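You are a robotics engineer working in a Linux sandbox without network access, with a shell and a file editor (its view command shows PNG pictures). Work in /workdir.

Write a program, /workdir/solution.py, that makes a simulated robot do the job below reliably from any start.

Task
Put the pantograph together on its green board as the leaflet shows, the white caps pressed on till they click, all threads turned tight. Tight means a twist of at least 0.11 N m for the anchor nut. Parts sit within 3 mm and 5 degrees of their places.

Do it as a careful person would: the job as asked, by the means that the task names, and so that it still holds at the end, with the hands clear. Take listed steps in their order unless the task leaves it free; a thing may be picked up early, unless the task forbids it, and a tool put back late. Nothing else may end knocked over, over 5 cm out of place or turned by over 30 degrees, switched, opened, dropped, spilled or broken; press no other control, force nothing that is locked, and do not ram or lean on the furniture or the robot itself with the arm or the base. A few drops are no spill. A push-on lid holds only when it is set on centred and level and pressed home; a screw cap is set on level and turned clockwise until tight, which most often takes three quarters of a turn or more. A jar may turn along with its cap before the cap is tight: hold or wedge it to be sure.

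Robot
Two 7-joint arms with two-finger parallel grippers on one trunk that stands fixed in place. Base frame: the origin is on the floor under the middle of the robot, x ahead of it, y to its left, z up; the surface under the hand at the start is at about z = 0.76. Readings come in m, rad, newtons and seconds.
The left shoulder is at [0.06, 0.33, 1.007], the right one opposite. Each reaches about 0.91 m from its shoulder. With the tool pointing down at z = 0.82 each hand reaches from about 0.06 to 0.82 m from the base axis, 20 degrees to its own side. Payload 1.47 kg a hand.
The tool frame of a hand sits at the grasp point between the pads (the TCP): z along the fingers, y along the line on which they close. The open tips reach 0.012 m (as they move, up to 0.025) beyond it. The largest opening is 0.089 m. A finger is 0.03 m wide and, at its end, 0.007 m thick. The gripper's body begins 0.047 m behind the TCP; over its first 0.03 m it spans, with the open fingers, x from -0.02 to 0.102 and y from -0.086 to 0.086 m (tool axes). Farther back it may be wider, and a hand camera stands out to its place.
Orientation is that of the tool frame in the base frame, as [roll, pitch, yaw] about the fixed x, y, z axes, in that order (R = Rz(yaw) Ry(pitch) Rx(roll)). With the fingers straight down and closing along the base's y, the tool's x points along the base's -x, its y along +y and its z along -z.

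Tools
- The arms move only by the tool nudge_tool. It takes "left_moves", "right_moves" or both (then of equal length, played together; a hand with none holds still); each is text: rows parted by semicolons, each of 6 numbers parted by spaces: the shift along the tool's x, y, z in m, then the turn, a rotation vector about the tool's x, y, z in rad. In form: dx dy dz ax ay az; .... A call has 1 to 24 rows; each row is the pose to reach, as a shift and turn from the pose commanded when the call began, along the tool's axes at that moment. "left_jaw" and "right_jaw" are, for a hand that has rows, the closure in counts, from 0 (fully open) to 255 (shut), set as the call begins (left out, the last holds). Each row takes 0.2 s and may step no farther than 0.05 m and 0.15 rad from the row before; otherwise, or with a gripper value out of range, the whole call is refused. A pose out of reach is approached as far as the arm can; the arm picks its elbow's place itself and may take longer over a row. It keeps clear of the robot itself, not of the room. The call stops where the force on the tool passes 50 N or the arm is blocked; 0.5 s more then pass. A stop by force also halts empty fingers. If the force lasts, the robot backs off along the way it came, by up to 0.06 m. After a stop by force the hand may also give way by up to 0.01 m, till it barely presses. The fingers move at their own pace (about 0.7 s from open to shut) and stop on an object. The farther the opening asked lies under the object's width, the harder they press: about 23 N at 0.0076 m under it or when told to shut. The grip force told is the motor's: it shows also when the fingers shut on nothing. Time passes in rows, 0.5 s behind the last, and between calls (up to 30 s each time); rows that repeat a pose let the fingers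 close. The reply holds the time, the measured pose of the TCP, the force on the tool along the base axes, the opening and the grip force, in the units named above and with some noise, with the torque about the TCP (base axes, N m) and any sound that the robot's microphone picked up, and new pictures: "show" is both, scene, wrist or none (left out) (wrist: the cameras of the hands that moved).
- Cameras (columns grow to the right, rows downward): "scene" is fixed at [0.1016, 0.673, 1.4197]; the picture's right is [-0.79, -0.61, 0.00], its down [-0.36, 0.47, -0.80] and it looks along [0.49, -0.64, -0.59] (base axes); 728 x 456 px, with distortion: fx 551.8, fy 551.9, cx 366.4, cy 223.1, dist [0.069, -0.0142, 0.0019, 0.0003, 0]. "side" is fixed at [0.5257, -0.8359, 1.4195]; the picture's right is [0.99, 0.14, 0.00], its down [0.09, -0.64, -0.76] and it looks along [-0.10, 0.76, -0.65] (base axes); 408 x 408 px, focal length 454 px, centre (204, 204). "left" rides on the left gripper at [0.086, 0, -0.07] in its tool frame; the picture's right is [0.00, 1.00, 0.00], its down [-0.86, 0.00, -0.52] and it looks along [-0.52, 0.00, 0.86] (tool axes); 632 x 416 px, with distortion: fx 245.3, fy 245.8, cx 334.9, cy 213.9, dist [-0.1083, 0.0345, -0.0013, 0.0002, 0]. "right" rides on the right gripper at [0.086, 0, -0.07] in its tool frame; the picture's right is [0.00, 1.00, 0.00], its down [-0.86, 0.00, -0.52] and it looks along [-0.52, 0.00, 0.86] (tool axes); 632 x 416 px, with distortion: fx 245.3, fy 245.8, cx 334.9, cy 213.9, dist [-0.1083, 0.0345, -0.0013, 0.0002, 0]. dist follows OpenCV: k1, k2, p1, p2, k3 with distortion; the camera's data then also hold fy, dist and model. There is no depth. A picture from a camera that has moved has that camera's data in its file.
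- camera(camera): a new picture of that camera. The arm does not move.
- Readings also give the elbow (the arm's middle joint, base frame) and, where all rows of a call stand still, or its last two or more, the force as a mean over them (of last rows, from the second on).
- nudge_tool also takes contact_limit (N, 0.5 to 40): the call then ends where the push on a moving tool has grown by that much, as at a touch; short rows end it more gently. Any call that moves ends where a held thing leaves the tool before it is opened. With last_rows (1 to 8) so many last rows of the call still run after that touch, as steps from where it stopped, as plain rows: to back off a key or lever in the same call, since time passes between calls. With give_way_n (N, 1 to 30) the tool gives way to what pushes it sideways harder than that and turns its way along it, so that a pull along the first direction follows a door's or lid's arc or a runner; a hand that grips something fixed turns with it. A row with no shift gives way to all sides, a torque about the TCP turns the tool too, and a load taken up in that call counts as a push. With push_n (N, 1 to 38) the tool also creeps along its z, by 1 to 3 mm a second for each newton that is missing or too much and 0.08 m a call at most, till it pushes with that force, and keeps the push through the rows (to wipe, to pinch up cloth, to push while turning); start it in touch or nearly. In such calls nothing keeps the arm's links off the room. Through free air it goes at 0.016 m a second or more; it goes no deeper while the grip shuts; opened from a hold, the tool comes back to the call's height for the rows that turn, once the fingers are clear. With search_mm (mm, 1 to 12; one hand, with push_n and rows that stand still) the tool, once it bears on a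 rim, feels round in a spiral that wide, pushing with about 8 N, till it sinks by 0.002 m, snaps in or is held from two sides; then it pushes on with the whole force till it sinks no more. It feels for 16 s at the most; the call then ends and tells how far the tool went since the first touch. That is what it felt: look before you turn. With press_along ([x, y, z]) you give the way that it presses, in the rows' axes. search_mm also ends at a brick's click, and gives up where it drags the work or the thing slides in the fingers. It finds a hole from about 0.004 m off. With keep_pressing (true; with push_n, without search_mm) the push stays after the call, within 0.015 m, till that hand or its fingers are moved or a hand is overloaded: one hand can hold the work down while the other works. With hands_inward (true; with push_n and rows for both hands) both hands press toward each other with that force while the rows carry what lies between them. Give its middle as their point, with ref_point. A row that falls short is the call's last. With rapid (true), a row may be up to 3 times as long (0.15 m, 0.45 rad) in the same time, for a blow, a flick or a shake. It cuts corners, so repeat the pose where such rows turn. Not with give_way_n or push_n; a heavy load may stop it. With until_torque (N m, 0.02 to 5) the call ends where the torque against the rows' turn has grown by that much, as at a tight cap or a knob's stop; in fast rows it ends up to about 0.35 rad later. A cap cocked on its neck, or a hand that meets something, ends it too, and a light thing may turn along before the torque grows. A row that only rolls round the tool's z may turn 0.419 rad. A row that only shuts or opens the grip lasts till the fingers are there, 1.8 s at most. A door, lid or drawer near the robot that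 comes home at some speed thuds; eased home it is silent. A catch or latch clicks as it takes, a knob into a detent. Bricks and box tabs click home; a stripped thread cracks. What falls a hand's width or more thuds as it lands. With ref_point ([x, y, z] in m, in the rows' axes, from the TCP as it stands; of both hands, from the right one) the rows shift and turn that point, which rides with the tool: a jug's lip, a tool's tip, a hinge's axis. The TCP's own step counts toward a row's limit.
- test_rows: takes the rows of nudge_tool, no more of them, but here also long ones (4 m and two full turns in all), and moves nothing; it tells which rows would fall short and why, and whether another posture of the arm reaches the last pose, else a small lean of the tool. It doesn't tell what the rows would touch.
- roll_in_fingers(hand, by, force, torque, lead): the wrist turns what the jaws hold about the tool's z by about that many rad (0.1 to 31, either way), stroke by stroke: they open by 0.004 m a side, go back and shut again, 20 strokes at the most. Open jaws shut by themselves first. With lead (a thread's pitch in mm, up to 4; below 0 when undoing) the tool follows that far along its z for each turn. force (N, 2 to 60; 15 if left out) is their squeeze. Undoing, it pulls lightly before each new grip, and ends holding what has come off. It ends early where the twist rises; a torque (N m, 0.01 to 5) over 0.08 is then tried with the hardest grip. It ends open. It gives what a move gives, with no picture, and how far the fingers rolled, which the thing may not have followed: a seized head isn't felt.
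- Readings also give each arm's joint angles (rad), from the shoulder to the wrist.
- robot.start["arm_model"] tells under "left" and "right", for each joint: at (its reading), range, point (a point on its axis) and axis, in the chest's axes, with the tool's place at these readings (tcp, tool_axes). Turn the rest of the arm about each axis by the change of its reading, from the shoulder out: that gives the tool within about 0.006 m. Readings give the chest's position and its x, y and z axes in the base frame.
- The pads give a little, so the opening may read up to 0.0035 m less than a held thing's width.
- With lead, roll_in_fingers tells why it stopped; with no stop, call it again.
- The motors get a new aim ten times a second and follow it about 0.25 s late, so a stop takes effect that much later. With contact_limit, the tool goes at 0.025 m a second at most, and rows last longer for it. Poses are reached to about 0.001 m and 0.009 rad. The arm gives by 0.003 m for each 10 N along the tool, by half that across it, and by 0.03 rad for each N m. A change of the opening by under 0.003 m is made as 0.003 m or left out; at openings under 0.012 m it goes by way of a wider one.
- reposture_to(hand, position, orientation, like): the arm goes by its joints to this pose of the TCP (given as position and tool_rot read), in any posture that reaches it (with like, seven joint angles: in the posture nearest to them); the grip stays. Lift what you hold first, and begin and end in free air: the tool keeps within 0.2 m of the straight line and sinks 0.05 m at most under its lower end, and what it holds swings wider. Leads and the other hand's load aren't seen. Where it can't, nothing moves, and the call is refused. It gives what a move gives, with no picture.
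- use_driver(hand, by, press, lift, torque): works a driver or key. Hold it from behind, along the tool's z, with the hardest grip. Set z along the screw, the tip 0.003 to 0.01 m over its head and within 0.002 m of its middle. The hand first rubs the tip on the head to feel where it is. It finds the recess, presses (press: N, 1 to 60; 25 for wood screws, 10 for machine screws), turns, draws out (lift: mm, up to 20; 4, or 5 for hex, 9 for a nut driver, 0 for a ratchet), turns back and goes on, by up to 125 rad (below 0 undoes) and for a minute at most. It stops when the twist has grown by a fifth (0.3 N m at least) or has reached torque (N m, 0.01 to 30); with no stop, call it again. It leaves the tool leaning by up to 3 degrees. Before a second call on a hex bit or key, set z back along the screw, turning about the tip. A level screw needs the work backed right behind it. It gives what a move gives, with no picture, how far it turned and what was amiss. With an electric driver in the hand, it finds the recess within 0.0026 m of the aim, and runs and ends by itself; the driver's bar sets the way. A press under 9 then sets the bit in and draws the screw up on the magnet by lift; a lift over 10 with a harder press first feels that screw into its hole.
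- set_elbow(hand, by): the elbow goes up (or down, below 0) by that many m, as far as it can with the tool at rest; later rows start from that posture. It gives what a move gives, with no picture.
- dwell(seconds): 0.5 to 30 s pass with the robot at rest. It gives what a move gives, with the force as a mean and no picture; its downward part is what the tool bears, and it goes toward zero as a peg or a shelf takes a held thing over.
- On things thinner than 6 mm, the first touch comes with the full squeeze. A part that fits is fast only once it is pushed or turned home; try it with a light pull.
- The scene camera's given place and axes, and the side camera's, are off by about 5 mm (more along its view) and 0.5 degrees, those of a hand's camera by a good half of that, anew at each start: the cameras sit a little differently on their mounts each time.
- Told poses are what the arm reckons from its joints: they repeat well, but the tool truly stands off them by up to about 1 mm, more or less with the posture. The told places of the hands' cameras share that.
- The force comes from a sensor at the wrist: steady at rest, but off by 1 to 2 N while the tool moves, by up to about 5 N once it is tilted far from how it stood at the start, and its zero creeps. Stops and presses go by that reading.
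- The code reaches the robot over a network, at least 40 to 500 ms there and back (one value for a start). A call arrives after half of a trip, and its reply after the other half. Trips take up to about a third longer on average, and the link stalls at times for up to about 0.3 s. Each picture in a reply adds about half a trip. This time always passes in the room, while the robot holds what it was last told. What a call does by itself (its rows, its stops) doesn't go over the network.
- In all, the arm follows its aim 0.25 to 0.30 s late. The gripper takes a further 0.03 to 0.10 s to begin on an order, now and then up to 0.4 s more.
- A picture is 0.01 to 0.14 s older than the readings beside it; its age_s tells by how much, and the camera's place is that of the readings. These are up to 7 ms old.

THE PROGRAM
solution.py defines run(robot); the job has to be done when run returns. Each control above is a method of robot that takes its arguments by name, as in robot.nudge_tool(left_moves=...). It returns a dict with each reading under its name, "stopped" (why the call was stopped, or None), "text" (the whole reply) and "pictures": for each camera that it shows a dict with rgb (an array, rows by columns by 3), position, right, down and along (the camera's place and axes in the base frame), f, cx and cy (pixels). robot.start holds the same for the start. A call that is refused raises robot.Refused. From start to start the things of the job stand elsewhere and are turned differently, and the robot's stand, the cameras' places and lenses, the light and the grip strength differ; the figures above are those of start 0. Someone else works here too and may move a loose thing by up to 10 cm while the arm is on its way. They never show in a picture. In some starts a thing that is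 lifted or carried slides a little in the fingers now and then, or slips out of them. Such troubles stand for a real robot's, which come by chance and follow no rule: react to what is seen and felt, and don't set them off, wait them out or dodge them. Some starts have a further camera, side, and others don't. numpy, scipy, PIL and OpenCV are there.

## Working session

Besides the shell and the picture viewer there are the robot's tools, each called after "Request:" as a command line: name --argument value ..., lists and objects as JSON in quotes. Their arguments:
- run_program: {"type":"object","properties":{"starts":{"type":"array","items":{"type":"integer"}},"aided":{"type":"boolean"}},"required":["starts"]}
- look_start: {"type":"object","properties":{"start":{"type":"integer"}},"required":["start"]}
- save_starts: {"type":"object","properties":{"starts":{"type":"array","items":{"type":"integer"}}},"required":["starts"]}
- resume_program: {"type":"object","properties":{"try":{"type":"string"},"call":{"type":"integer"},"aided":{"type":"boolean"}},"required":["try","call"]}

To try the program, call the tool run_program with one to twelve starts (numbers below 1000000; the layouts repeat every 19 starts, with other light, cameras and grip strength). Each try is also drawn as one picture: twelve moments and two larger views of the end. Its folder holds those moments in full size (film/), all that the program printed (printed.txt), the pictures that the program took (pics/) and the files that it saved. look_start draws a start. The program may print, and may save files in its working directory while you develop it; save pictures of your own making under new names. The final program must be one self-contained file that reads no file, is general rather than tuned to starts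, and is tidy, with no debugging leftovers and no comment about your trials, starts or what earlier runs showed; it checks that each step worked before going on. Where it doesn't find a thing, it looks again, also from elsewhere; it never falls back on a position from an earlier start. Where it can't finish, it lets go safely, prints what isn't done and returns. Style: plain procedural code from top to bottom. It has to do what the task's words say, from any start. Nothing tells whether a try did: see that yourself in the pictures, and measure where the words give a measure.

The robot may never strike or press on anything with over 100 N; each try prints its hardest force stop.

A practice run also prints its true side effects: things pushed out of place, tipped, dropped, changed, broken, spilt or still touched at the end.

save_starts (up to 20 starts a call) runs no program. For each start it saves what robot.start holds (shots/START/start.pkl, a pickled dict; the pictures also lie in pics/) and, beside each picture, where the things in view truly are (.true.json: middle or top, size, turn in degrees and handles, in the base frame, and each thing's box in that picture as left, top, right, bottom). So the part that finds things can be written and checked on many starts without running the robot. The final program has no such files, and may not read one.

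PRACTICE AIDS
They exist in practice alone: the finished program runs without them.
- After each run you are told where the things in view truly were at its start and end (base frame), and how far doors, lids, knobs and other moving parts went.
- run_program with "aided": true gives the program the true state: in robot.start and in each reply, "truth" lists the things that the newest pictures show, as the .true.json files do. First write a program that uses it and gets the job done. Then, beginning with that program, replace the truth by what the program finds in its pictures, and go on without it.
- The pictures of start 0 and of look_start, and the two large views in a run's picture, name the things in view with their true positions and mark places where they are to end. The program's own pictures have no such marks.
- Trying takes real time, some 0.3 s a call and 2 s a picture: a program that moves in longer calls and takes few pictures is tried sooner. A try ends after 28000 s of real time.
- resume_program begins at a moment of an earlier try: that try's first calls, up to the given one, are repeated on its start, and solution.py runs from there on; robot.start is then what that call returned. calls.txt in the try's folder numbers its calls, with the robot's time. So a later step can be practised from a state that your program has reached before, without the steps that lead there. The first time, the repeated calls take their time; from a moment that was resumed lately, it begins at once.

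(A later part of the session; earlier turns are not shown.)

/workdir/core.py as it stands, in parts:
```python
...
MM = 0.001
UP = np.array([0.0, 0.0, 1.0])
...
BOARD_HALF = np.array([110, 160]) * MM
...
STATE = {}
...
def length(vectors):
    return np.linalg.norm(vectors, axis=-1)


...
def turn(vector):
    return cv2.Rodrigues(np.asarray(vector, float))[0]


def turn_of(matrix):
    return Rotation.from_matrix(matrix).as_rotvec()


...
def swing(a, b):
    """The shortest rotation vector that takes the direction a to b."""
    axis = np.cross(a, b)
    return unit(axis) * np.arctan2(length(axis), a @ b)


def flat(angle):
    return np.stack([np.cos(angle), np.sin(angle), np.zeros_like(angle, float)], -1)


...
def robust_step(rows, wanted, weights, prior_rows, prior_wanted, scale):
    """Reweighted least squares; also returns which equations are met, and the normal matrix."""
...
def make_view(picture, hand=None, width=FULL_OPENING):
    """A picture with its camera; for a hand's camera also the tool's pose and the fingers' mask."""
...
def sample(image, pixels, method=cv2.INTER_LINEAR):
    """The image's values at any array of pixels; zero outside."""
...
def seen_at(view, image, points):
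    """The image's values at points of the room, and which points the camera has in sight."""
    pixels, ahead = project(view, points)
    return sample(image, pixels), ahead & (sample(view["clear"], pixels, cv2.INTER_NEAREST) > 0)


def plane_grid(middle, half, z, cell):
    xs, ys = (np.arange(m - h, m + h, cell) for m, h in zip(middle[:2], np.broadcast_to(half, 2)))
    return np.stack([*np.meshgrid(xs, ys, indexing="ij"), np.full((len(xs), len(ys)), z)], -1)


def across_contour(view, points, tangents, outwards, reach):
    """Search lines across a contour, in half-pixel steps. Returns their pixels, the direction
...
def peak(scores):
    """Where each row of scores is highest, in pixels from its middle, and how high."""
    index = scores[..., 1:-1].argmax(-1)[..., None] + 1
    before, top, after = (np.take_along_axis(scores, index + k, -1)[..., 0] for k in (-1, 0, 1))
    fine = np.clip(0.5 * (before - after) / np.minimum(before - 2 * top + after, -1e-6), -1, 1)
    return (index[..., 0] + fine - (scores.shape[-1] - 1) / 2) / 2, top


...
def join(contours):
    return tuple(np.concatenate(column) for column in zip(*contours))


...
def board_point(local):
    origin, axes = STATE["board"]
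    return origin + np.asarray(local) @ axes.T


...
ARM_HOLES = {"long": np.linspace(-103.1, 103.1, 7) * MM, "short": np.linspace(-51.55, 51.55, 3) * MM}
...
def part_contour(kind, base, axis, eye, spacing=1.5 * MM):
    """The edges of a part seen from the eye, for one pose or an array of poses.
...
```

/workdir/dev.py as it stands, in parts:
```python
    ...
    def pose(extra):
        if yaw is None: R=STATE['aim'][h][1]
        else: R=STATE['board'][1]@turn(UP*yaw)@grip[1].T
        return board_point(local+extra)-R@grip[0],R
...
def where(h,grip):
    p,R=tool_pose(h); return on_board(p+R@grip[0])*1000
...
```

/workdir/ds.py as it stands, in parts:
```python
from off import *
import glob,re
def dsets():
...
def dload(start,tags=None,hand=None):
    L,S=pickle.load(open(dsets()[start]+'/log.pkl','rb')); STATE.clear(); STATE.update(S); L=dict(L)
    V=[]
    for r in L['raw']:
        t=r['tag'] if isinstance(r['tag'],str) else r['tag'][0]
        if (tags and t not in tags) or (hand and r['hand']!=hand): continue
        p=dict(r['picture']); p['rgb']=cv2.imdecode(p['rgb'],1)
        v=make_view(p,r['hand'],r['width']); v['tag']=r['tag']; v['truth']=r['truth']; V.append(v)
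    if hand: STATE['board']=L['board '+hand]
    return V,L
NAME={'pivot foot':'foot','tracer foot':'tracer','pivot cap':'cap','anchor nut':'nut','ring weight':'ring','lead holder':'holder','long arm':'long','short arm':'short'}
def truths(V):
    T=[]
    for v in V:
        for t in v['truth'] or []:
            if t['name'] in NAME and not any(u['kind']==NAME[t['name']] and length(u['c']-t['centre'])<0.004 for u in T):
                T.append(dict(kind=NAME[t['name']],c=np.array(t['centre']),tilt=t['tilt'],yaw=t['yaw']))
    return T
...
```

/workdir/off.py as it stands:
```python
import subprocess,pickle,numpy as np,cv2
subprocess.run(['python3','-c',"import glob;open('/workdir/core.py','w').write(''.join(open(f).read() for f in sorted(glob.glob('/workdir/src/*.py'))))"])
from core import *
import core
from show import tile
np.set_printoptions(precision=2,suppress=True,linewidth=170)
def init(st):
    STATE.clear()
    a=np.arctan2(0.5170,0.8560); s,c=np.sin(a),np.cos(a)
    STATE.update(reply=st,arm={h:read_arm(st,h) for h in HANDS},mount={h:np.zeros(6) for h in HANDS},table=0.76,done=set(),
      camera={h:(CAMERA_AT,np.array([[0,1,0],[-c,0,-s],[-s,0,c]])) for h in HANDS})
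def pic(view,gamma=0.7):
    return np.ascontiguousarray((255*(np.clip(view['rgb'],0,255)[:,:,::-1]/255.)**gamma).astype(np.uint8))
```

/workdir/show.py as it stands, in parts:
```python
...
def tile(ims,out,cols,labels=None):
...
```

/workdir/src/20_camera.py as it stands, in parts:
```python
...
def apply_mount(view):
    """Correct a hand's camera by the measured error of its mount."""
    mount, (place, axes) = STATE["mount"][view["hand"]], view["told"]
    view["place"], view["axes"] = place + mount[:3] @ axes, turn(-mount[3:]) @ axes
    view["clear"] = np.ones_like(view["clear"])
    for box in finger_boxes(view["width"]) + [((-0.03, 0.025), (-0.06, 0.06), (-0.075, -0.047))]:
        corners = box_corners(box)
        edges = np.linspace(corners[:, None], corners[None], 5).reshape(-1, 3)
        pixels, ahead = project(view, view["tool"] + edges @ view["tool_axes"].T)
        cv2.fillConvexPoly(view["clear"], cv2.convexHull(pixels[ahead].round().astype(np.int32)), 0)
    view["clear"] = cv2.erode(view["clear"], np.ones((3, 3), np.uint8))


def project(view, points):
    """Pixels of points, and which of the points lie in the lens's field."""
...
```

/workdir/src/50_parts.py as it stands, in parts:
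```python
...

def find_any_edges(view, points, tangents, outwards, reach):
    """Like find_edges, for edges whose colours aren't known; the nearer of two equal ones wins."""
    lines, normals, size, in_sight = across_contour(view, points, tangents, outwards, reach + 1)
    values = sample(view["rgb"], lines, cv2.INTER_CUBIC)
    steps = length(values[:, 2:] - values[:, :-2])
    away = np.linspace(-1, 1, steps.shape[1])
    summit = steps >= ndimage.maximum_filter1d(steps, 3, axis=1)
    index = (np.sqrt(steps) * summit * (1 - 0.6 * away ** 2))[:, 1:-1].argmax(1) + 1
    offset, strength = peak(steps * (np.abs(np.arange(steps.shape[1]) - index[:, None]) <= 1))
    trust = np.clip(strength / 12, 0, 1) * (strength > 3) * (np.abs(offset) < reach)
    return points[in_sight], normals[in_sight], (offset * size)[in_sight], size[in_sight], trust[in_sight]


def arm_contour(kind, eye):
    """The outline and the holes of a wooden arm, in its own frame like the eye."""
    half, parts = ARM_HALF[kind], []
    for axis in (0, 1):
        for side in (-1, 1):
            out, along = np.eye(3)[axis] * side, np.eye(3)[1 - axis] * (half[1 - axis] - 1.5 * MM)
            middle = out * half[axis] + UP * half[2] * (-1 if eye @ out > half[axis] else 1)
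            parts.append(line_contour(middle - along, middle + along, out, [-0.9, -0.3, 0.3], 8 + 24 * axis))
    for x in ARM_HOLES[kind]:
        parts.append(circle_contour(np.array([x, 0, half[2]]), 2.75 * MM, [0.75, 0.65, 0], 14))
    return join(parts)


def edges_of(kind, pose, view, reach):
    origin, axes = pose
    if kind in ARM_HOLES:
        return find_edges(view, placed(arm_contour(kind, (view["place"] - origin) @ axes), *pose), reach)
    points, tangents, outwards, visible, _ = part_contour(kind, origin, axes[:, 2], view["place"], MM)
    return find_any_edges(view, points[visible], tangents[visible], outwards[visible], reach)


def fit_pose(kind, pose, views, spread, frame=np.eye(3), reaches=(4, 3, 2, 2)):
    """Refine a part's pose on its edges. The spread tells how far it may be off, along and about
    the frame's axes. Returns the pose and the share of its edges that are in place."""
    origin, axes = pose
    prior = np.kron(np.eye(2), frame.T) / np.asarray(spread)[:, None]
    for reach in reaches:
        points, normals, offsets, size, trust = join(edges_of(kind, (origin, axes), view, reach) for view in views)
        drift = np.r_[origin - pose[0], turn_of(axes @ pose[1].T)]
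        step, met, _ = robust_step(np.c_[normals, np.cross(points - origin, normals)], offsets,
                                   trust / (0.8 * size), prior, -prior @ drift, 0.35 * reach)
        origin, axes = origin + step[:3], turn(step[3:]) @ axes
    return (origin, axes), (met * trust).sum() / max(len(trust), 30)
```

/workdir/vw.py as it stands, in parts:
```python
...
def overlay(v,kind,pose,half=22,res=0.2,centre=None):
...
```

View /workdir/v/a.png

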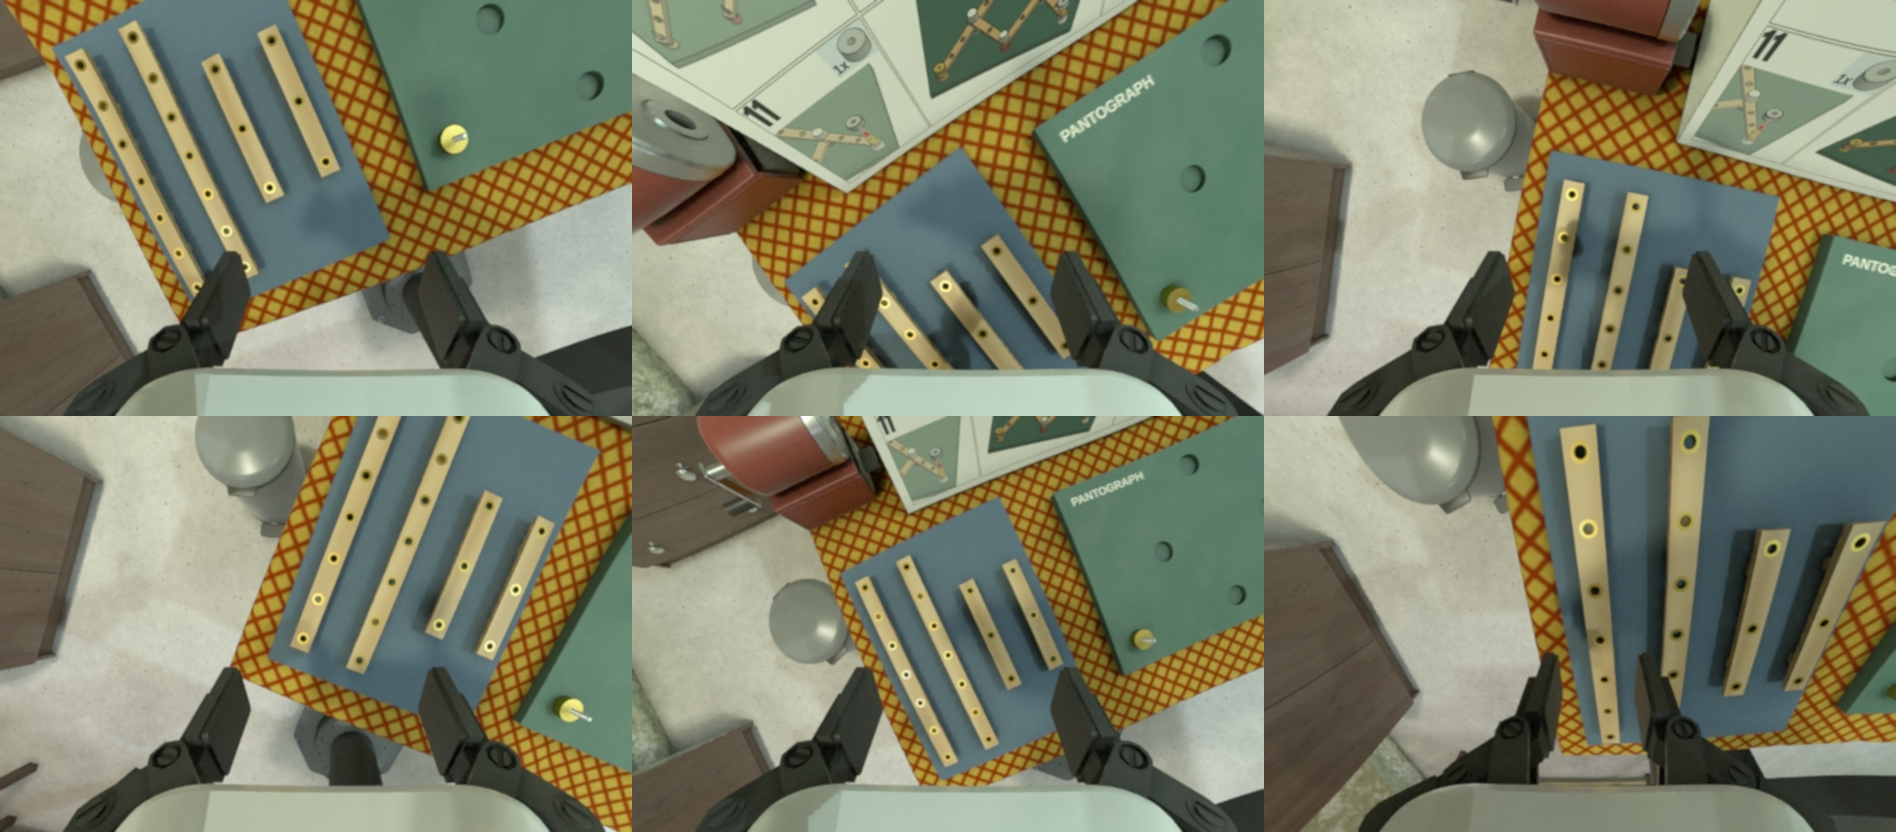

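```bash
cd /workdir && python3 - <<'EOF'
import re
s=open('src/50_parts.py').read()
a=s.index('def find_any_edges'); b=s.index('def arm_contour')
s=s[:a]+'''def find_any_edges(view, points, tangents, outwards, reach):
    """Like find_edges, for edges whose colours aren't known; the nearer of two equal ones wins."""
    lines, normals, size, in_sight = across_contour(view, points, tangents, outwards, reach + 1)
    values = np.maximum(sample(view["rgb"], lines, cv2.INTER_CUBIC), 1)
    steps, light_steps = (length(v[:, 2:] - v[:, :-2]) for v in (values, values ** 1.9))
    away = np.linspace(-1, 1, steps.shape[1])
    summit = light_steps >= ndimage.maximum_filter1d(light_steps, 3, axis=1)
    index = (np.sqrt(steps) * summit * (1 - 0.6 * away ** 2))[:, 1:-1].argmax(1) + 1
    offset, _ = peak(light_steps * (np.abs(np.arange(steps.shape[1]) - index[:, None]) <= 1))
    strength = steps[np.arange(len(index)), index]
    trust = np.clip(strength / 12, 0, 1) * (strength > 3) * (np.abs(offset) < reach)
    return points[in_sight], normals[in_sight], (offset * size)[in_sight], size[in_sight], trust[in_sight]


'''+s[b:]
a=s.index('def fit_pose')
s=s[:a]+'''def fit_pose(kind, pose, views, spread, frame=np.eye(3), reaches=(4, 3, 2, 2)):
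    """Refine a part's pose on its edges. The spread tells how far it may be off, along and about
    the frame's axes; a seventh unknown takes up the blur that swells or shrinks an outline.
    Returns the pose and the share of its edges that are in place."""
    origin, axes = pose
    prior = np.eye(7)
    prior[:6, :6] = np.kron(np.eye(2), frame.T)
    prior /= np.r_[spread, 0.3 * MM][:, None]
    for reach in reaches:
        points, normals, offsets, size, trust = join(edges_of(kind, (origin, axes), view, reach) for view in views)
        drift = np.r_[origin - pose[0], turn_of(axes @ pose[1].T), 0]
        rows, weights = np.c_[normals, np.cross(points - origin, normals), np.ones(len(size))], trust / (0.8 * size)
        step, _, _ = robust_step(rows, offsets, weights, prior, -prior @ drift, 0.5 * reach)
        origin, axes = origin + step[:3], turn(step[3:6]) @ axes
    in_place = trust / (1 + ((offsets - rows @ step) / size) ** 2)
    return (origin, axes), in_place.sum() / max(len(trust), 30)
'''
open('src/50_parts.py','w').write(s)
EOF
cat > src/25_colour.py <<'EOF'
# ---------------------------------------------------------------- colours

# Ranges of log(red / green), log(blue / green), log(blue / red) and log(green), each taken
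# against the colour of the board, so that the light and the camera's cast drop out.
ANY = (-9, 9)
PALETTE = {"mat": ((-0.15, 0.22), (0.12, 0.6), (0.04, 9), ANY),
           "board": ((-0.2, 0.15), (-0.25, 0.1), ANY, ANY),
           "grey": ((0.15, 0.48), (-0.08, 0.35), (-0.42, 0.03), ANY),
           "black": ((0.15, 0.48), (-0.08, 0.35), (-0.42, 0.03), (-9, 0.2)),
           "white": ((0.15, 0.48), (-0.08, 0.35), (-0.42, 0.05), (0.05, 9)),
           "red": ((0.62, 9), (-0.15, 0.4), ANY, ANY),
           "yellow": ((0.28, 0.68), (-9, -0.33), ANY, ANY),
           "lattice": ((0.72, 9), (-9, -0.3), ANY, ANY),
           "wood": ((0.42, 0.68), (-0.55, -0.1), ANY, ANY)}
COLOUR_OF = {"foot": "black", "tracer": "red", "cap": "white", "ring": "white", "nut": "yellow",
             "holder": "yellow", "long": "wood", "short": "wood"}


def colour_map(view, colour):
    """How well each pixel of a hand camera's view has that colour, from 0 to 1."""
    if colour not in view:
        red, green, blue = cv2.split(np.log(view["rgb"] + 6) - STATE["tint"][view["hand"]])
        inside = [np.minimum(value - low, high - value) * sharpness for value, (low, high), sharpness
                  in zip((red - green, blue - green, blue - red, green), PALETTE[colour], (14, 14, 14, 5))]
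        view[colour] = np.clip(np.min(inside, 0) + 0.5, 0, 1)
    return view[colour]


def colour_votes(views, colour, points):
    """The mean of a colour at points of the room, over the views that have them in sight."""
    total, count = 0.0, 0.3
    for view in views:
        value, in_sight = seen_at(view, colour_map(view, colour), points)
        total, count = total + value * in_sight, count + in_sight
    return (total / count).astype(np.float32)


def measure_tint(views):
    grid = board_point(plane_grid([0, 0], BOARD_HALF - 0.01, 0, 5 * MM))
    colours = [rgb[in_sight] for rgb, in_sight in (seen_at(view, view["rgb"], grid) for view in views)]
    STATE["tint"][views[0]["hand"]] = np.log(np.percentile(np.concatenate(colours), 60, axis=0) + 6).astype(np.float32)


EOF
python3 - <<'EOF'
s=open('/workdir/ds.py').read()
s=s.replace("    if hand: STATE['board']=L['board '+hand]\n","""    if hand:
        STATE['board']=L['board '+hand]; STATE['tint']={}
        C=[]
        for r in L['raw']:
            if r['tag']=='cal' and r['hand']==hand:
                p=dict(r['picture']); p['rgb']=cv2.imdecode(p['rgb'],1); C.append(make_view(p,hand,r['width']))
        measure_tint(C); L['cal']=C
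""")
open('/workdir/ds.py','w').write(s)
EOF
cat > t.py <<'EOF'
from ds import *
CO={'mat':(200,120,60),'board':(60,160,60),'black':(90,90,90),'white':(255,255,255),'red':(0,0,255),'yellow':(0,230,230),'lattice':(0,60,140),'wood':(255,0,255)}
ims=[]
for s,i in ((38,2),(52,0),(46,0),(48,3),(50,1),(56,3)):
    V,L=dload(s,['survey'],'right'); v=V[i]
    im=sum(colour_map(v,k)[...,None]*np.array(c) for k,c in CO.items())*v['clear'][...,None]
    ims+=[np.clip(im,0,255).astype(np.uint8)]
tile(ims,'v/a.png',3)
EOF
python3 t.py
```

```text
(no output)
```

View /workdir/v/a.png

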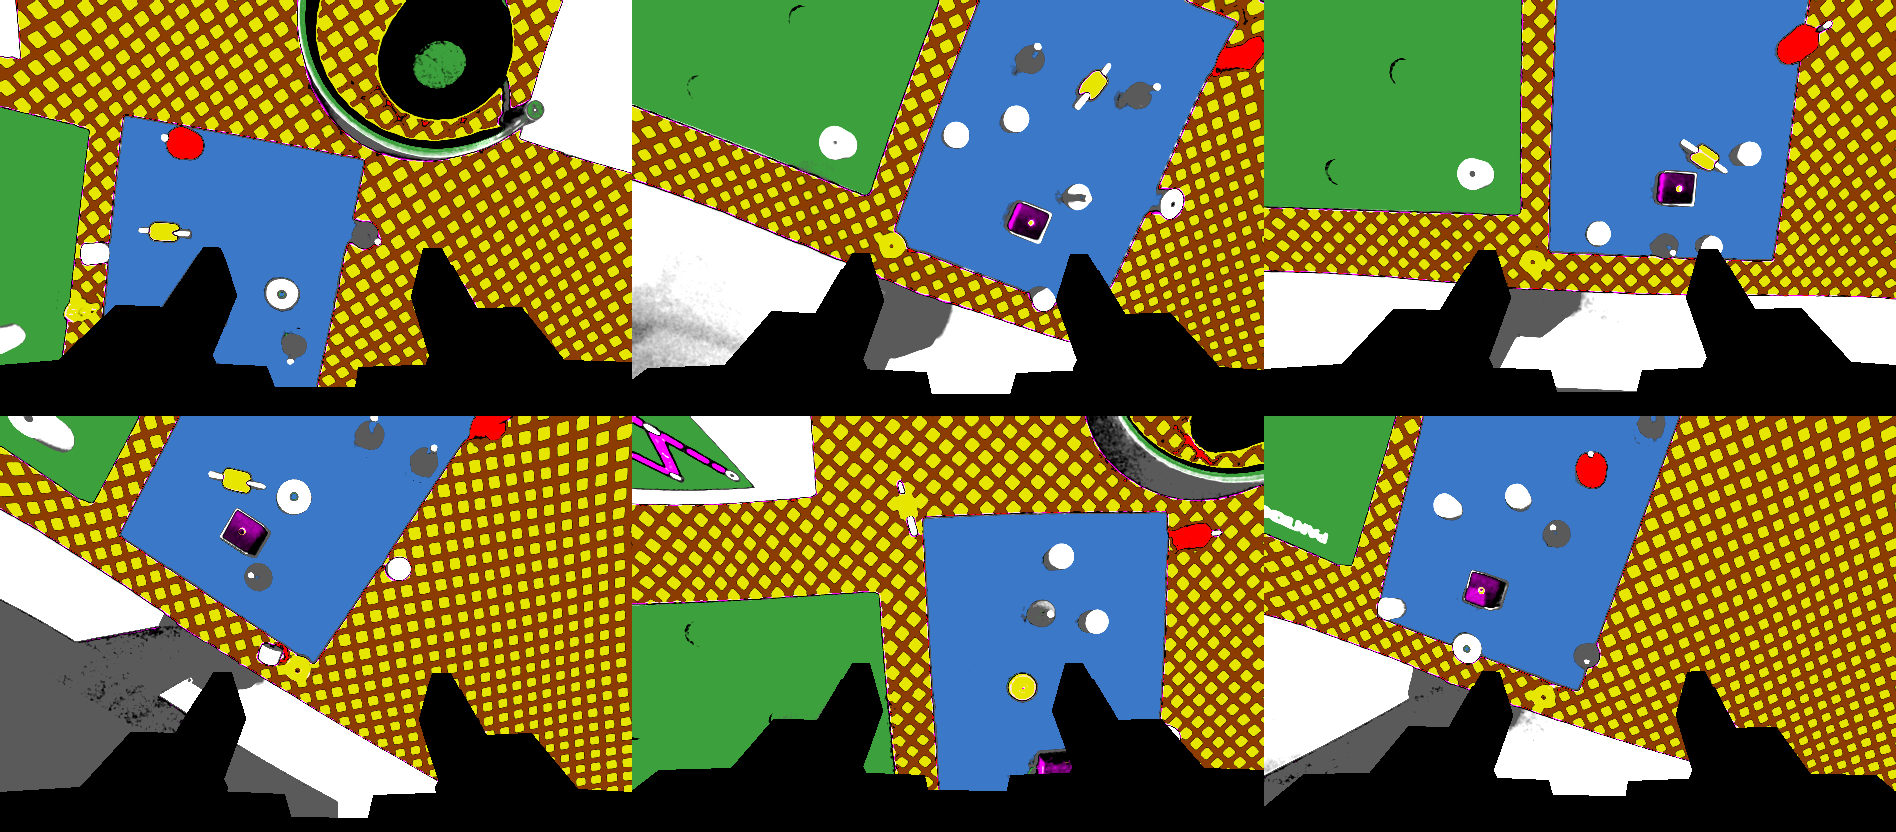

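```bash
cd /workdir && sed -i 's/\[((-0.03, 0.025), (-0.06, 0.06), (-0.075, -0.047))\]/[((-0.03, 0.037), (-0.06, 0.06), (-0.075, -0.047))]/' src/20_camera.py && cat > src/55_find.py <<'EOF'


# ---------------------------------------------------------------- finding the parts

def disc(radius):
    """A round kernel; the radius is in cells."""
    size = np.arange(-int(radius), int(radius) + 1)
    return (np.hypot(size[:, None], size) <= radius).astype(np.float32)


def upright(axis):
    """The frame whose z is this axis."""
    return turn(swing(UP, axis))


def tilt_of(pose):
    return np.arccos(np.clip(pose[1][2, 2], -1, 1))


def spot_blobs(views, colour, middle, half):
    """Middles of round patches of a colour that the views agree on, the clearest first."""
    cell = 1.5 * MM
    inner, outer = disc(6.5 * MM / cell), disc(21 * MM / cell)
    rim = outer - np.pad(disc(15.5 * MM / cell), 4)
    kernel = np.pad(inner, (len(outer) - len(inner)) // 2) / inner.sum() - rim / rim.sum()
    grids = np.array([plane_grid(middle, half, STATE["table"] + z * MM, cell) for z in (7, 12, 17, 22)])
    scores = np.array([cv2.filter2D(colour_votes(views, colour, grid), -1, kernel) for grid in grids])
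    tops = (scores >= ndimage.maximum_filter(scores, (7, 13, 13))) & (scores > 0.25)
    return grids[tops][np.argsort(-scores[tops])]


def silhouette(kind, origins, axes, views, gap):
    """How well the outline of a part at each of these poses parts its colours from the ground."""
    total, count = 0.0, 10.0
    body = "grey" if COLOUR_OF[kind] in ("black", "white") else COLOUR_OF[kind]
    for view in views:
        points, _, normals, _, outline = part_contour(kind, origins, axes, view["place"], 2.5 * MM)
        steel = length(np.cross(points - origins[..., None, :], axes[..., None, :])) < 3 * MM
        pixels, ahead = project(view, np.array([points - normals * gap, points + normals * gap]))
        counts = outline & ahead[0] & sample(view["clear"], pixels, cv2.INTER_NEAREST).all(0)
        inside, outside = np.where(steel, *(sample(colour_map(view, name), pixels) for name in ("grey", body)))
        total, count = total + ((inside - outside) * counts).sum(-1), count + counts.sum(-1)
    return total / count


def settle(kind, middle, views):
    """The pose of a small part of this kind near this middle, and how well it explains the views."""
    index = np.arange(240) + 0.5
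    rise = 1 - index / 120
    axes = flat(index * 2.39996) * np.sqrt(1 - rise ** 2)[:, None] + UP * rise[:, None]
    scores = silhouette(kind, middle + 0 * axes, axes, views, 1.8 * MM)
    starts = [UP]
    for _ in range(5):
        scores[axes @ starts[-1] > 0.9] = -1
        starts.append(axes[scores.argmax()])
    fits = []
    for axis in starts:
        pose, edges = fit_pose(kind, (middle, upright(axis)), views, [4 * MM] * 3 + [0.2] * 3)
        fits.append((edges, silhouette(kind, pose[0], pose[1][:, 2], views, 1.2 * MM), pose))
    return fits
EOF
cat > t.py <<'EOF'
from ds import *
import time
OFF={'foot':9,'tracer':9,'nut':-2.5,'holder':-1,'cap':0,'ring':0}
for s in eval(sys.argv[1]):
    V,L=dload(s,['survey'],'right'); T=[t for t in truths(V) if t['kind'] not in ARM_HOLES]
    t0=time.time()
    for colour in ('grey','red','yellow'):
        B=spot_blobs(V,colour,STATE['home']+[0,-0.32,0],[0.24,0.2])
        for b in B:
            t=min(T,key=lambda t:length((t['c']-b)[:2])); d=length((t['c']-b)[:2])
            if d>0.014: print(s,colour,'extra',b*1000); continue
            t['hit']=1
            if t['tilt']>3:
                F=settle(t['kind'],b,V); F.sort(key=lambda f:-f[0]-f[1])
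                print(s,t['kind'],t['tilt'],' | '.join('%.2f %.2f t%3.0f e%.1f'%(f[0],f[1],np.degrees(tilt_of(f[2])),1000*length(f[2][0]+f[2][1][:,2]*OFF[t['kind']]*MM-t['c'])) for f in F))
    print(s,'missed',[(t['kind'],t['c']) for t in T if 'hit' not in t],round(time.time()-t0,1))
EOF
python3 t.py "range(38,57)"
```

```text
Traceback (most recent call last):
  File "/workdir/t.py", line 4, in <module>
    for s in eval(sys.argv[1]):
                  ^^^
NameError: name 'sys' is not defined. Did you forget to import 'sys'?
```

```bash
cd /workdir && sed -i 's/^import glob,re/import glob,re,sys,time/' ds.py && python3 t.py "range(38,57)" > out.txt; grep -v extra out.txt; grep -c extra out.txt
```

```text
38 cap 25 0.78 0.77 t 24 e1.5 | 0.69 0.78 t156 e1.5 | 0.55 0.58 t  3 e0.9 | 0.50 0.62 t 52 e1.1 | 0.52 0.56 t 92 e1.6 | 0.47 0.59 t132 e2.6
38 foot 21 0.61 0.37 t 22 e1.6 | 0.38 0.36 t144 e14.2 | 0.52 0.21 t  9 e3.9 | 0.41 0.28 t136 e14.4 | 0.35 0.31 t 42 e10.4 | 0.35 0.29 t 34 e9.5
38 holder 90 0.52 0.68 t 85 e2.0 | 0.57 0.61 t 96 e2.1 | 0.53 0.63 t 90 e1.3 | 0.49 0.51 t106 e3.9 | 0.40 0.38 t150 e2.3 | 0.37 0.26 t  1 e4.6
38 nut 90 0.40 0.23 t114 e7.1 | 0.42 0.16 t 12 e2.4 | 0.40 0.18 t 75 e5.5 | 0.39 0.19 t 87 e5.8 | 0.42 0.14 t 60 e6.7 | 0.35 0.15 t110 e8.0
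38 missed [] 2.0
39 cap 34 0.69 0.63 t 34 e1.0 | 0.58 0.71 t138 e1.0 | 0.63 0.56 t 13 e6.5 | 0.61 0.53 t 71 e6.3 | 0.56 0.54 t103 e6.4 | 0.55 0.44 t164 e6.3
39 holder 111 0.44 -0.02 t  7 e10.8 | 0.35 0.06 t142 e11.3 | 0.34 0.06 t 49 e13.5 | 0.33 0.06 t 97 e11.3 | 0.33 0.05 t 74 e12.1 | 0.33 0.05 t106 e14.1
39 holder 111 0.75 0.51 t110 e1.1 | 0.75 0.51 t 73 e1.2 | 0.72 0.53 t 69 e0.9 | 0.56 0.25 t 36 e3.9 | 0.52 0.21 t 26 e2.3 | 0.46 0.13 t  4 e0.2
39 missed [] 1.9
40 holder 90 0.70 0.60 t 89 e0.7 | 0.68 0.57 t 92 e2.1 | 0.54 0.44 t104 e2.5 | 0.56 0.34 t121 e4.0 | 0.54 0.29 t  5 e1.3 | 0.53 0.30 t149 e5.1
40 missed [] 1.3
41 foot 26 0.49 0.30 t 25 e10.8 | 0.47 0.19 t  5 e9.2 | 0.49 0.14 t173 e13.6 | 0.48 0.10 t120 e11.0 | 0.42 0.15 t111 e12.0 | 0.33 0.13 t 48 e13.5
41 holder 90 0.62 0.73 t 90 e1.5 | 0.61 0.68 t 95 e2.8 | 0.61 0.68 t 96 e1.6 | 0.60 0.61 t 87 e2.4 | 0.47 0.40 t128 e3.4 | 0.46 0.27 t  3 e3.0
41 nut 45 0.55 0.23 t 37 e0.6 | 0.54 0.17 t 11 e1.0 | 0.49 0.22 t141 e3.7 | 0.47 0.21 t 67 e4.5 | 0.45 0.22 t 83 e3.5 | 0.41 0.13 t124 e4.0
41 missed [] 1.9
42 foot 23 0.69 0.13 t166 e14.0 | 0.51 0.17 t  8 e7.0 | 0.45 0.13 t116 e10.0 | 0.44 0.10 t 68 e9.9 | 0.40 0.13 t116 e9.3 | 0.40 0.09 t 53 e10.5
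42 holder 90 0.67 0.72 t 97 e3.1 | 0.66 0.70 t 90 e2.0 | 0.62 0.69 t 90 e1.2 | 0.60 0.69 t 92 e1.3 | 0.48 0.58 t152 e3.6 | 0.50 0.35 t  3 e0.8
42 missed [] 1.5
43 foot 90 0.43 0.13 t 60 e10.2 | 0.41 0.15 t111 e2.3 | 0.38 0.09 t107 e14.6 | 0.45 0.02 t  8 e15.4 | 0.37 0.05 t102 e11.7 | 0.35 0.05 t158 e5.2
43 holder 90 0.65 0.66 t 92 e0.9 | 0.60 0.63 t 89 e2.1 | 0.59 0.59 t 96 e2.6 | 0.56 0.61 t 84 e1.5 | 0.42 0.39 t171 e2.1 | 0.39 0.38 t  2 e0.6
43 missed [] 1.6
44 holder 90 0.33 0.03 t111 e12.2 | 0.32 0.03 t 88 e13.8 | 0.31 0.02 t152 e13.3 | 0.30 0.01 t 94 e16.4 | 0.29 0.02 t 42 e15.0 | 0.36 -0.07 t  2 e14.3
44 holder 90 0.57 0.70 t 85 e0.6 | 0.56 0.67 t 94 e2.2 | 0.56 0.63 t 99 e1.3 | 0.44 0.40 t 65 e2.3 | 0.41 0.38 t  4 e2.7 | 0.40 0.33 t171 e2.9
44 missed [] 1.8
45 cap 25 0.85 0.78 t 26 e1.4 | 0.83 0.78 t 25 e1.2 | 0.75 0.78 t154 e1.3 | 0.62 0.59 t 24 e1.5 | 0.56 0.63 t143 e1.4 | 0.56 0.55 t101 e1.1
45 tracer 21 0.52 0.42 t137 e12.6 | 0.45 0.49 t 46 e10.4 | 0.40 0.49 t 31 e8.2 | 0.44 0.44 t149 e16.5 | 0.41 0.41 t 53 e10.8 | 0.42 0.35 t  6 e4.4
45 holder 90 0.58 0.74 t 91 e1.2 | 0.55 0.70 t 90 e1.5 | 0.57 0.62 t 99 e2.2 | 0.44 0.43 t 38 e2.5 | 0.39 0.46 t136 e4.1 | 0.44 0.39 t  2 e0.5
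45 missed [] 1.8
46 foot 21 0.39 0.27 t144 e14.7 | 0.50 0.15 t  9 e6.9 | 0.37 0.22 t 35 e7.8 | 0.44 0.14 t122 e12.5 | 0.37 0.19 t105 e11.9 | 0.36 0.14 t130 e11.9
46 holder 90 0.62 0.73 t 91 e0.9 | 0.61 0.64 t 90 e1.6 | 0.61 0.62 t 88 e1.4 | 0.55 0.67 t 81 e0.7 | 0.55 0.56 t107 e2.5 | 0.48 0.33 t  4 e1.0
46 missed [] 1.8
47 cap 90 0.76 0.62 t 93 e0.6 | 0.72 0.62 t 87 e0.6 | 0.54 0.45 t 18 e1.4 | 0.45 0.50 t147 e3.2 | 0.53 0.41 t 20 e1.3 | 0.47 0.40 t165 e1.1
47 ring 16 0.71 0.49 t167 e0.2 | 0.70 0.49 t 13 e0.2 | 0.71 0.48 t 13 e0.2 | 0.46 0.45 t 48 e0.8 | 0.46 0.34 t 32 e4.9 | 0.45 0.34 t149 e5.2
47 foot 29 0.51 0.14 t122 e7.2 | 0.48 0.10 t163 e14.8 | 0.39 0.15 t 20 e9.0 | 0.47 0.03 t 72 e10.3 | 0.43 0.07 t 10 e5.9 | 0.40 0.09 t146 e10.2
47 holder 90 0.35 0.05 t 49 e12.1 | 0.33 0.06 t137 e10.4 | 0.31 0.03 t 94 e13.1 | 0.31 0.01 t148 e12.7 | 0.25 0.03 t 68 e12.9 | 0.32 -0.06 t  1 e13.3
47 holder 90 0.68 0.68 t 89 e0.6 | 0.63 0.66 t 87 e0.9 | 0.63 0.62 t 92 e2.5 | 0.64 0.60 t 94 e2.8 | 0.39 0.39 t175 e6.7 | 0.43 0.28 t  1 e4.7
47 missed [] 2.5
48 cap 90 0.70 0.72 t161 e1.6 | 0.69 0.69 t 18 e2.1 | 0.60 0.67 t152 e1.4 | 0.65 0.56 t103 e1.4 | 0.64 0.54 t  3 e2.0 | 0.65 0.50 t 56 e0.8
48 holder 90 0.41 0.07 t 60 e11.4 | 0.32 0.03 t126 e11.3 | 0.31 0.04 t143 e11.8 | 0.29 0.05 t 73 e11.8 | 0.30 0.02 t111 e14.2 | 0.31 0.01 t  2 e12.6
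48 tracer 20 0.68 0.55 t 20 e1.3 | 0.49 0.51 t 35 e9.6 | 0.49 0.46 t140 e12.8 | 0.44 0.46 t 56 e10.5 | 0.51 0.38 t128 e13.2 | 0.55 0.33 t  9 e4.5
48 holder 90 0.64 0.72 t 88 e0.7 | 0.61 0.70 t 96 e0.9 | 0.63 0.67 t 95 e2.9 | 0.44 0.35 t 44 e4.8 | 0.42 0.28 t  1 e4.0 | 0.39 0.31 t153 e3.5
48 nut 8 0.48 0.22 t 76 e6.9 | 0.42 0.13 t 95 e7.7 | 0.40 0.15 t137 e8.9 | 0.36 0.18 t 58 e5.0 | 0.41 0.11 t 84 e8.2 | 0.36 0.14 t 15 e7.1
48 missed [] 2.5
49 cap 30 0.75 0.70 t 31 e2.2 | 0.62 0.67 t155 e2.5 | 0.59 0.65 t 40 e1.5 | 0.68 0.54 t  3 e3.6 | 0.56 0.64 t140 e1.6 | 0.59 0.60 t 97 e3.3
49 cap 85 0.81 0.73 t 98 e1.7 | 0.72 0.73 t 82 e1.7 | 0.57 0.60 t158 e5.8 | 0.57 0.52 t118 e2.0 | 0.59 0.45 t 13 e5.1 | 0.60 0.44 t 42 e4.5
49 foot 29 0.62 0.22 t 27 e1.4 | 0.51 0.17 t141 e19.6 | 0.51 0.13 t  9 e3.2 | 0.42 0.22 t 28 e8.6 | 0.42 0.21 t 58 e6.1 | 0.44 0.12 t 59 e12.6
49 tracer 18 0.69 0.52 t 16 e0.7 | 0.57 0.63 t137 e14.5 | 0.48 0.54 t 33 e6.6 | 0.49 0.39 t157 e17.2 | 0.50 0.37 t158 e15.7 | 0.45 0.36 t 34 e6.3
49 holder 90 0.63 0.66 t 87 e1.5 | 0.63 0.58 t 93 e1.6 | 0.63 0.57 t 93 e2.0 | 0.56 0.61 t 95 e1.3 | 0.48 0.51 t 48 e2.0 | 0.50 0.37 t  8 e2.1
49 foot 29 0.38 0.07 t128 e5.7 | 0.39 0.06 t127 e10.3 | 0.39 0.03 t 62 e10.2 | 0.36 0.04 t148 e11.1 | 0.34 0.04 t 92 e5.7 | 0.33 -0.02 t  2 e14.7
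49 missed [] 2.8
50 tracer 90 0.42 0.03 t 35 e10.9 | 0.42 0.03 t 66 e8.5 | 0.41 0.01 t  1 e14.3 | 0.40 0.01 t 97 e3.3 | 0.38 0.03 t115 e13.6 | 0.37 0.03 t136 e15.3
50 tracer 90 0.52 0.35 t147 e9.4 | 0.60 0.26 t 86 e1.4 | 0.46 0.35 t 37 e14.9 | 0.48 0.29 t154 e12.7 | 0.38 0.26 t 82 e14.4 | 0.44 0.15 t  3 e13.8
50 holder 90 0.47 0.35 t 86 e4.5 | 0.50 0.19 t 44 e6.5 | 0.48 0.21 t 84 e1.9 | 0.46 0.20 t155 e3.0 | 0.51 0.14 t  5 e7.1 | 0.46 0.17 t103 e3.4
50 missed [] 2.2
51 holder 90 0.51 0.30 t 86 e8.8 | 0.49 0.29 t152 e11.6 | 0.47 0.31 t 82 e8.6 | 0.45 0.31 t114 e6.9 | 0.46 0.30 t 53 e9.2 | 0.42 0.10 t  5 e10.4
51 missed [] 1.4
52 ring 15 0.66 0.58 t 16 e1.0 | 0.65 0.58 t164 e1.0 | 0.65 0.58 t 16 e1.0 | 0.45 0.41 t 21 e1.9 | 0.43 0.41 t 37 e5.0 | 0.42 0.41 t142 e5.1
52 tracer 15 0.54 0.55 t 15 e1.5 | 0.55 0.49 t163 e17.9 | 0.45 0.40 t133 e12.6 | 0.35 0.44 t 46 e9.5 | 0.37 0.38 t 40 e9.4 | 0.34 0.38 t 69 e11.5
52 holder 90 0.59 0.65 t 92 e1.1 | 0.57 0.60 t 95 e2.3 | 0.55 0.59 t 89 e1.8 | 0.52 0.60 t 81 e1.4 | 0.44 0.40 t150 e4.6 | 0.38 0.26 t  4 e3.1
52 missed [] 2.2
53 cap 24 0.85 0.81 t 25 e1.6 | 0.75 0.80 t156 e1.6 | 0.65 0.72 t 48 e0.7 | 0.62 0.73 t133 e1.0 | 0.61 0.73 t 74 e1.5 | 0.65 0.65 t  7 e2.4
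53 foot 20 0.65 0.20 t 13 e3.8 | 0.66 0.12 t165 e15.9 | 0.35 0.19 t 63 e7.0 | 0.35 0.13 t115 e9.8 | 0.35 0.11 t133 e11.1 | 0.27 0.15 t 77 e10.9
53 holder 90 0.67 0.76 t 89 e1.2 | 0.64 0.66 t 94 e1.7 | 0.57 0.60 t 98 e2.3 | 0.48 0.42 t126 e1.3 | 0.46 0.38 t 48 e2.6 | 0.44 0.30 t  5 e3.1
53 missed [] 2.0
54 holder 90 0.62 0.69 t 92 e0.6 | 0.57 0.68 t 92 e2.6 | 0.60 0.62 t 82 e2.2 | 0.49 0.54 t147 e3.7 | 0.49 0.47 t139 e4.6 | 0.41 0.30 t  4 e4.7
54 missed [] 1.3
55 holder 90 0.50 0.03 t 45 e12.9 | 0.49 0.02 t133 e13.3 | 0.46 0.00 t 58 e15.5 | 0.47 -0.02 t124 e14.0 | 0.42 -0.02 t 91 e13.6 | 0.42 -0.04 t  7 e13.9
55 holder 90 0.57 0.39 t 86 e3.7 | 0.49 0.31 t 83 e4.5 | 0.45 0.22 t 46 e3.6 | 0.44 0.22 t124 e4.9 | 0.42 0.17 t 25 e2.6 | 0.34 0.09 t  6 e5.0
55 missed [] 1.6
56 holder 90 0.64 0.70 t 90 e0.5 | 0.61 0.66 t 90 e0.2 | 0.62 0.64 t 91 e2.1 | 0.59 0.64 t 96 e2.5 | 0.48 0.47 t163 e1.5 | 0.51 0.32 t  5 e0.9
56 missed [] 1.3
1452
```

```bash
cd /workdir && cat > t.py <<'EOF'
from ds import *
CO={'mat':(200,120,60),'board':(60,160,60),'black':(90,90,90),'white':(255,255,255),'red':(0,0,255),'yellow':(0,230,230),'lattice':(0,60,140),'wood':(255,0,255)}
ims=[];lab=[]
for s,k in ((41,'foot'),(42,'foot'),(43,'foot'),(47,'foot'),(48,'nut'),(38,'nut')):
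    V,L=dload(s,['survey','near'],'right'); t=[t for t in truths(V) if t['kind']==k and t['tilt']>3][0]
    W=[v for v in V if v['tag']=='survey' and seen_at(v,v['rgb'],t['c'][None])[1][0]][:3]+[v for v in V if v['tag']!='survey' and length(np.array(v['tag'][2])-t['c'])<0.005]
    for v in W[:6]:
        im=sum(colour_map(v,k)[...,None]*np.array(c[::-1]) for k,c in CO.items())*v['clear'][...,None]
        for w in (v,dict(v,rgb=(255*(im/255)**(1/0.6)).astype(np.float32))): ims.append(overlay(w,None,(t['c'],None),half=28,res=0.4)); lab.append(str(s))
    while len(ims)%12: ims.append(ims[-1]*0); lab.append('')
tile(ims,'v/a.png',12,lab)
EOF
python3 t.py
```

```text
(no output)
```

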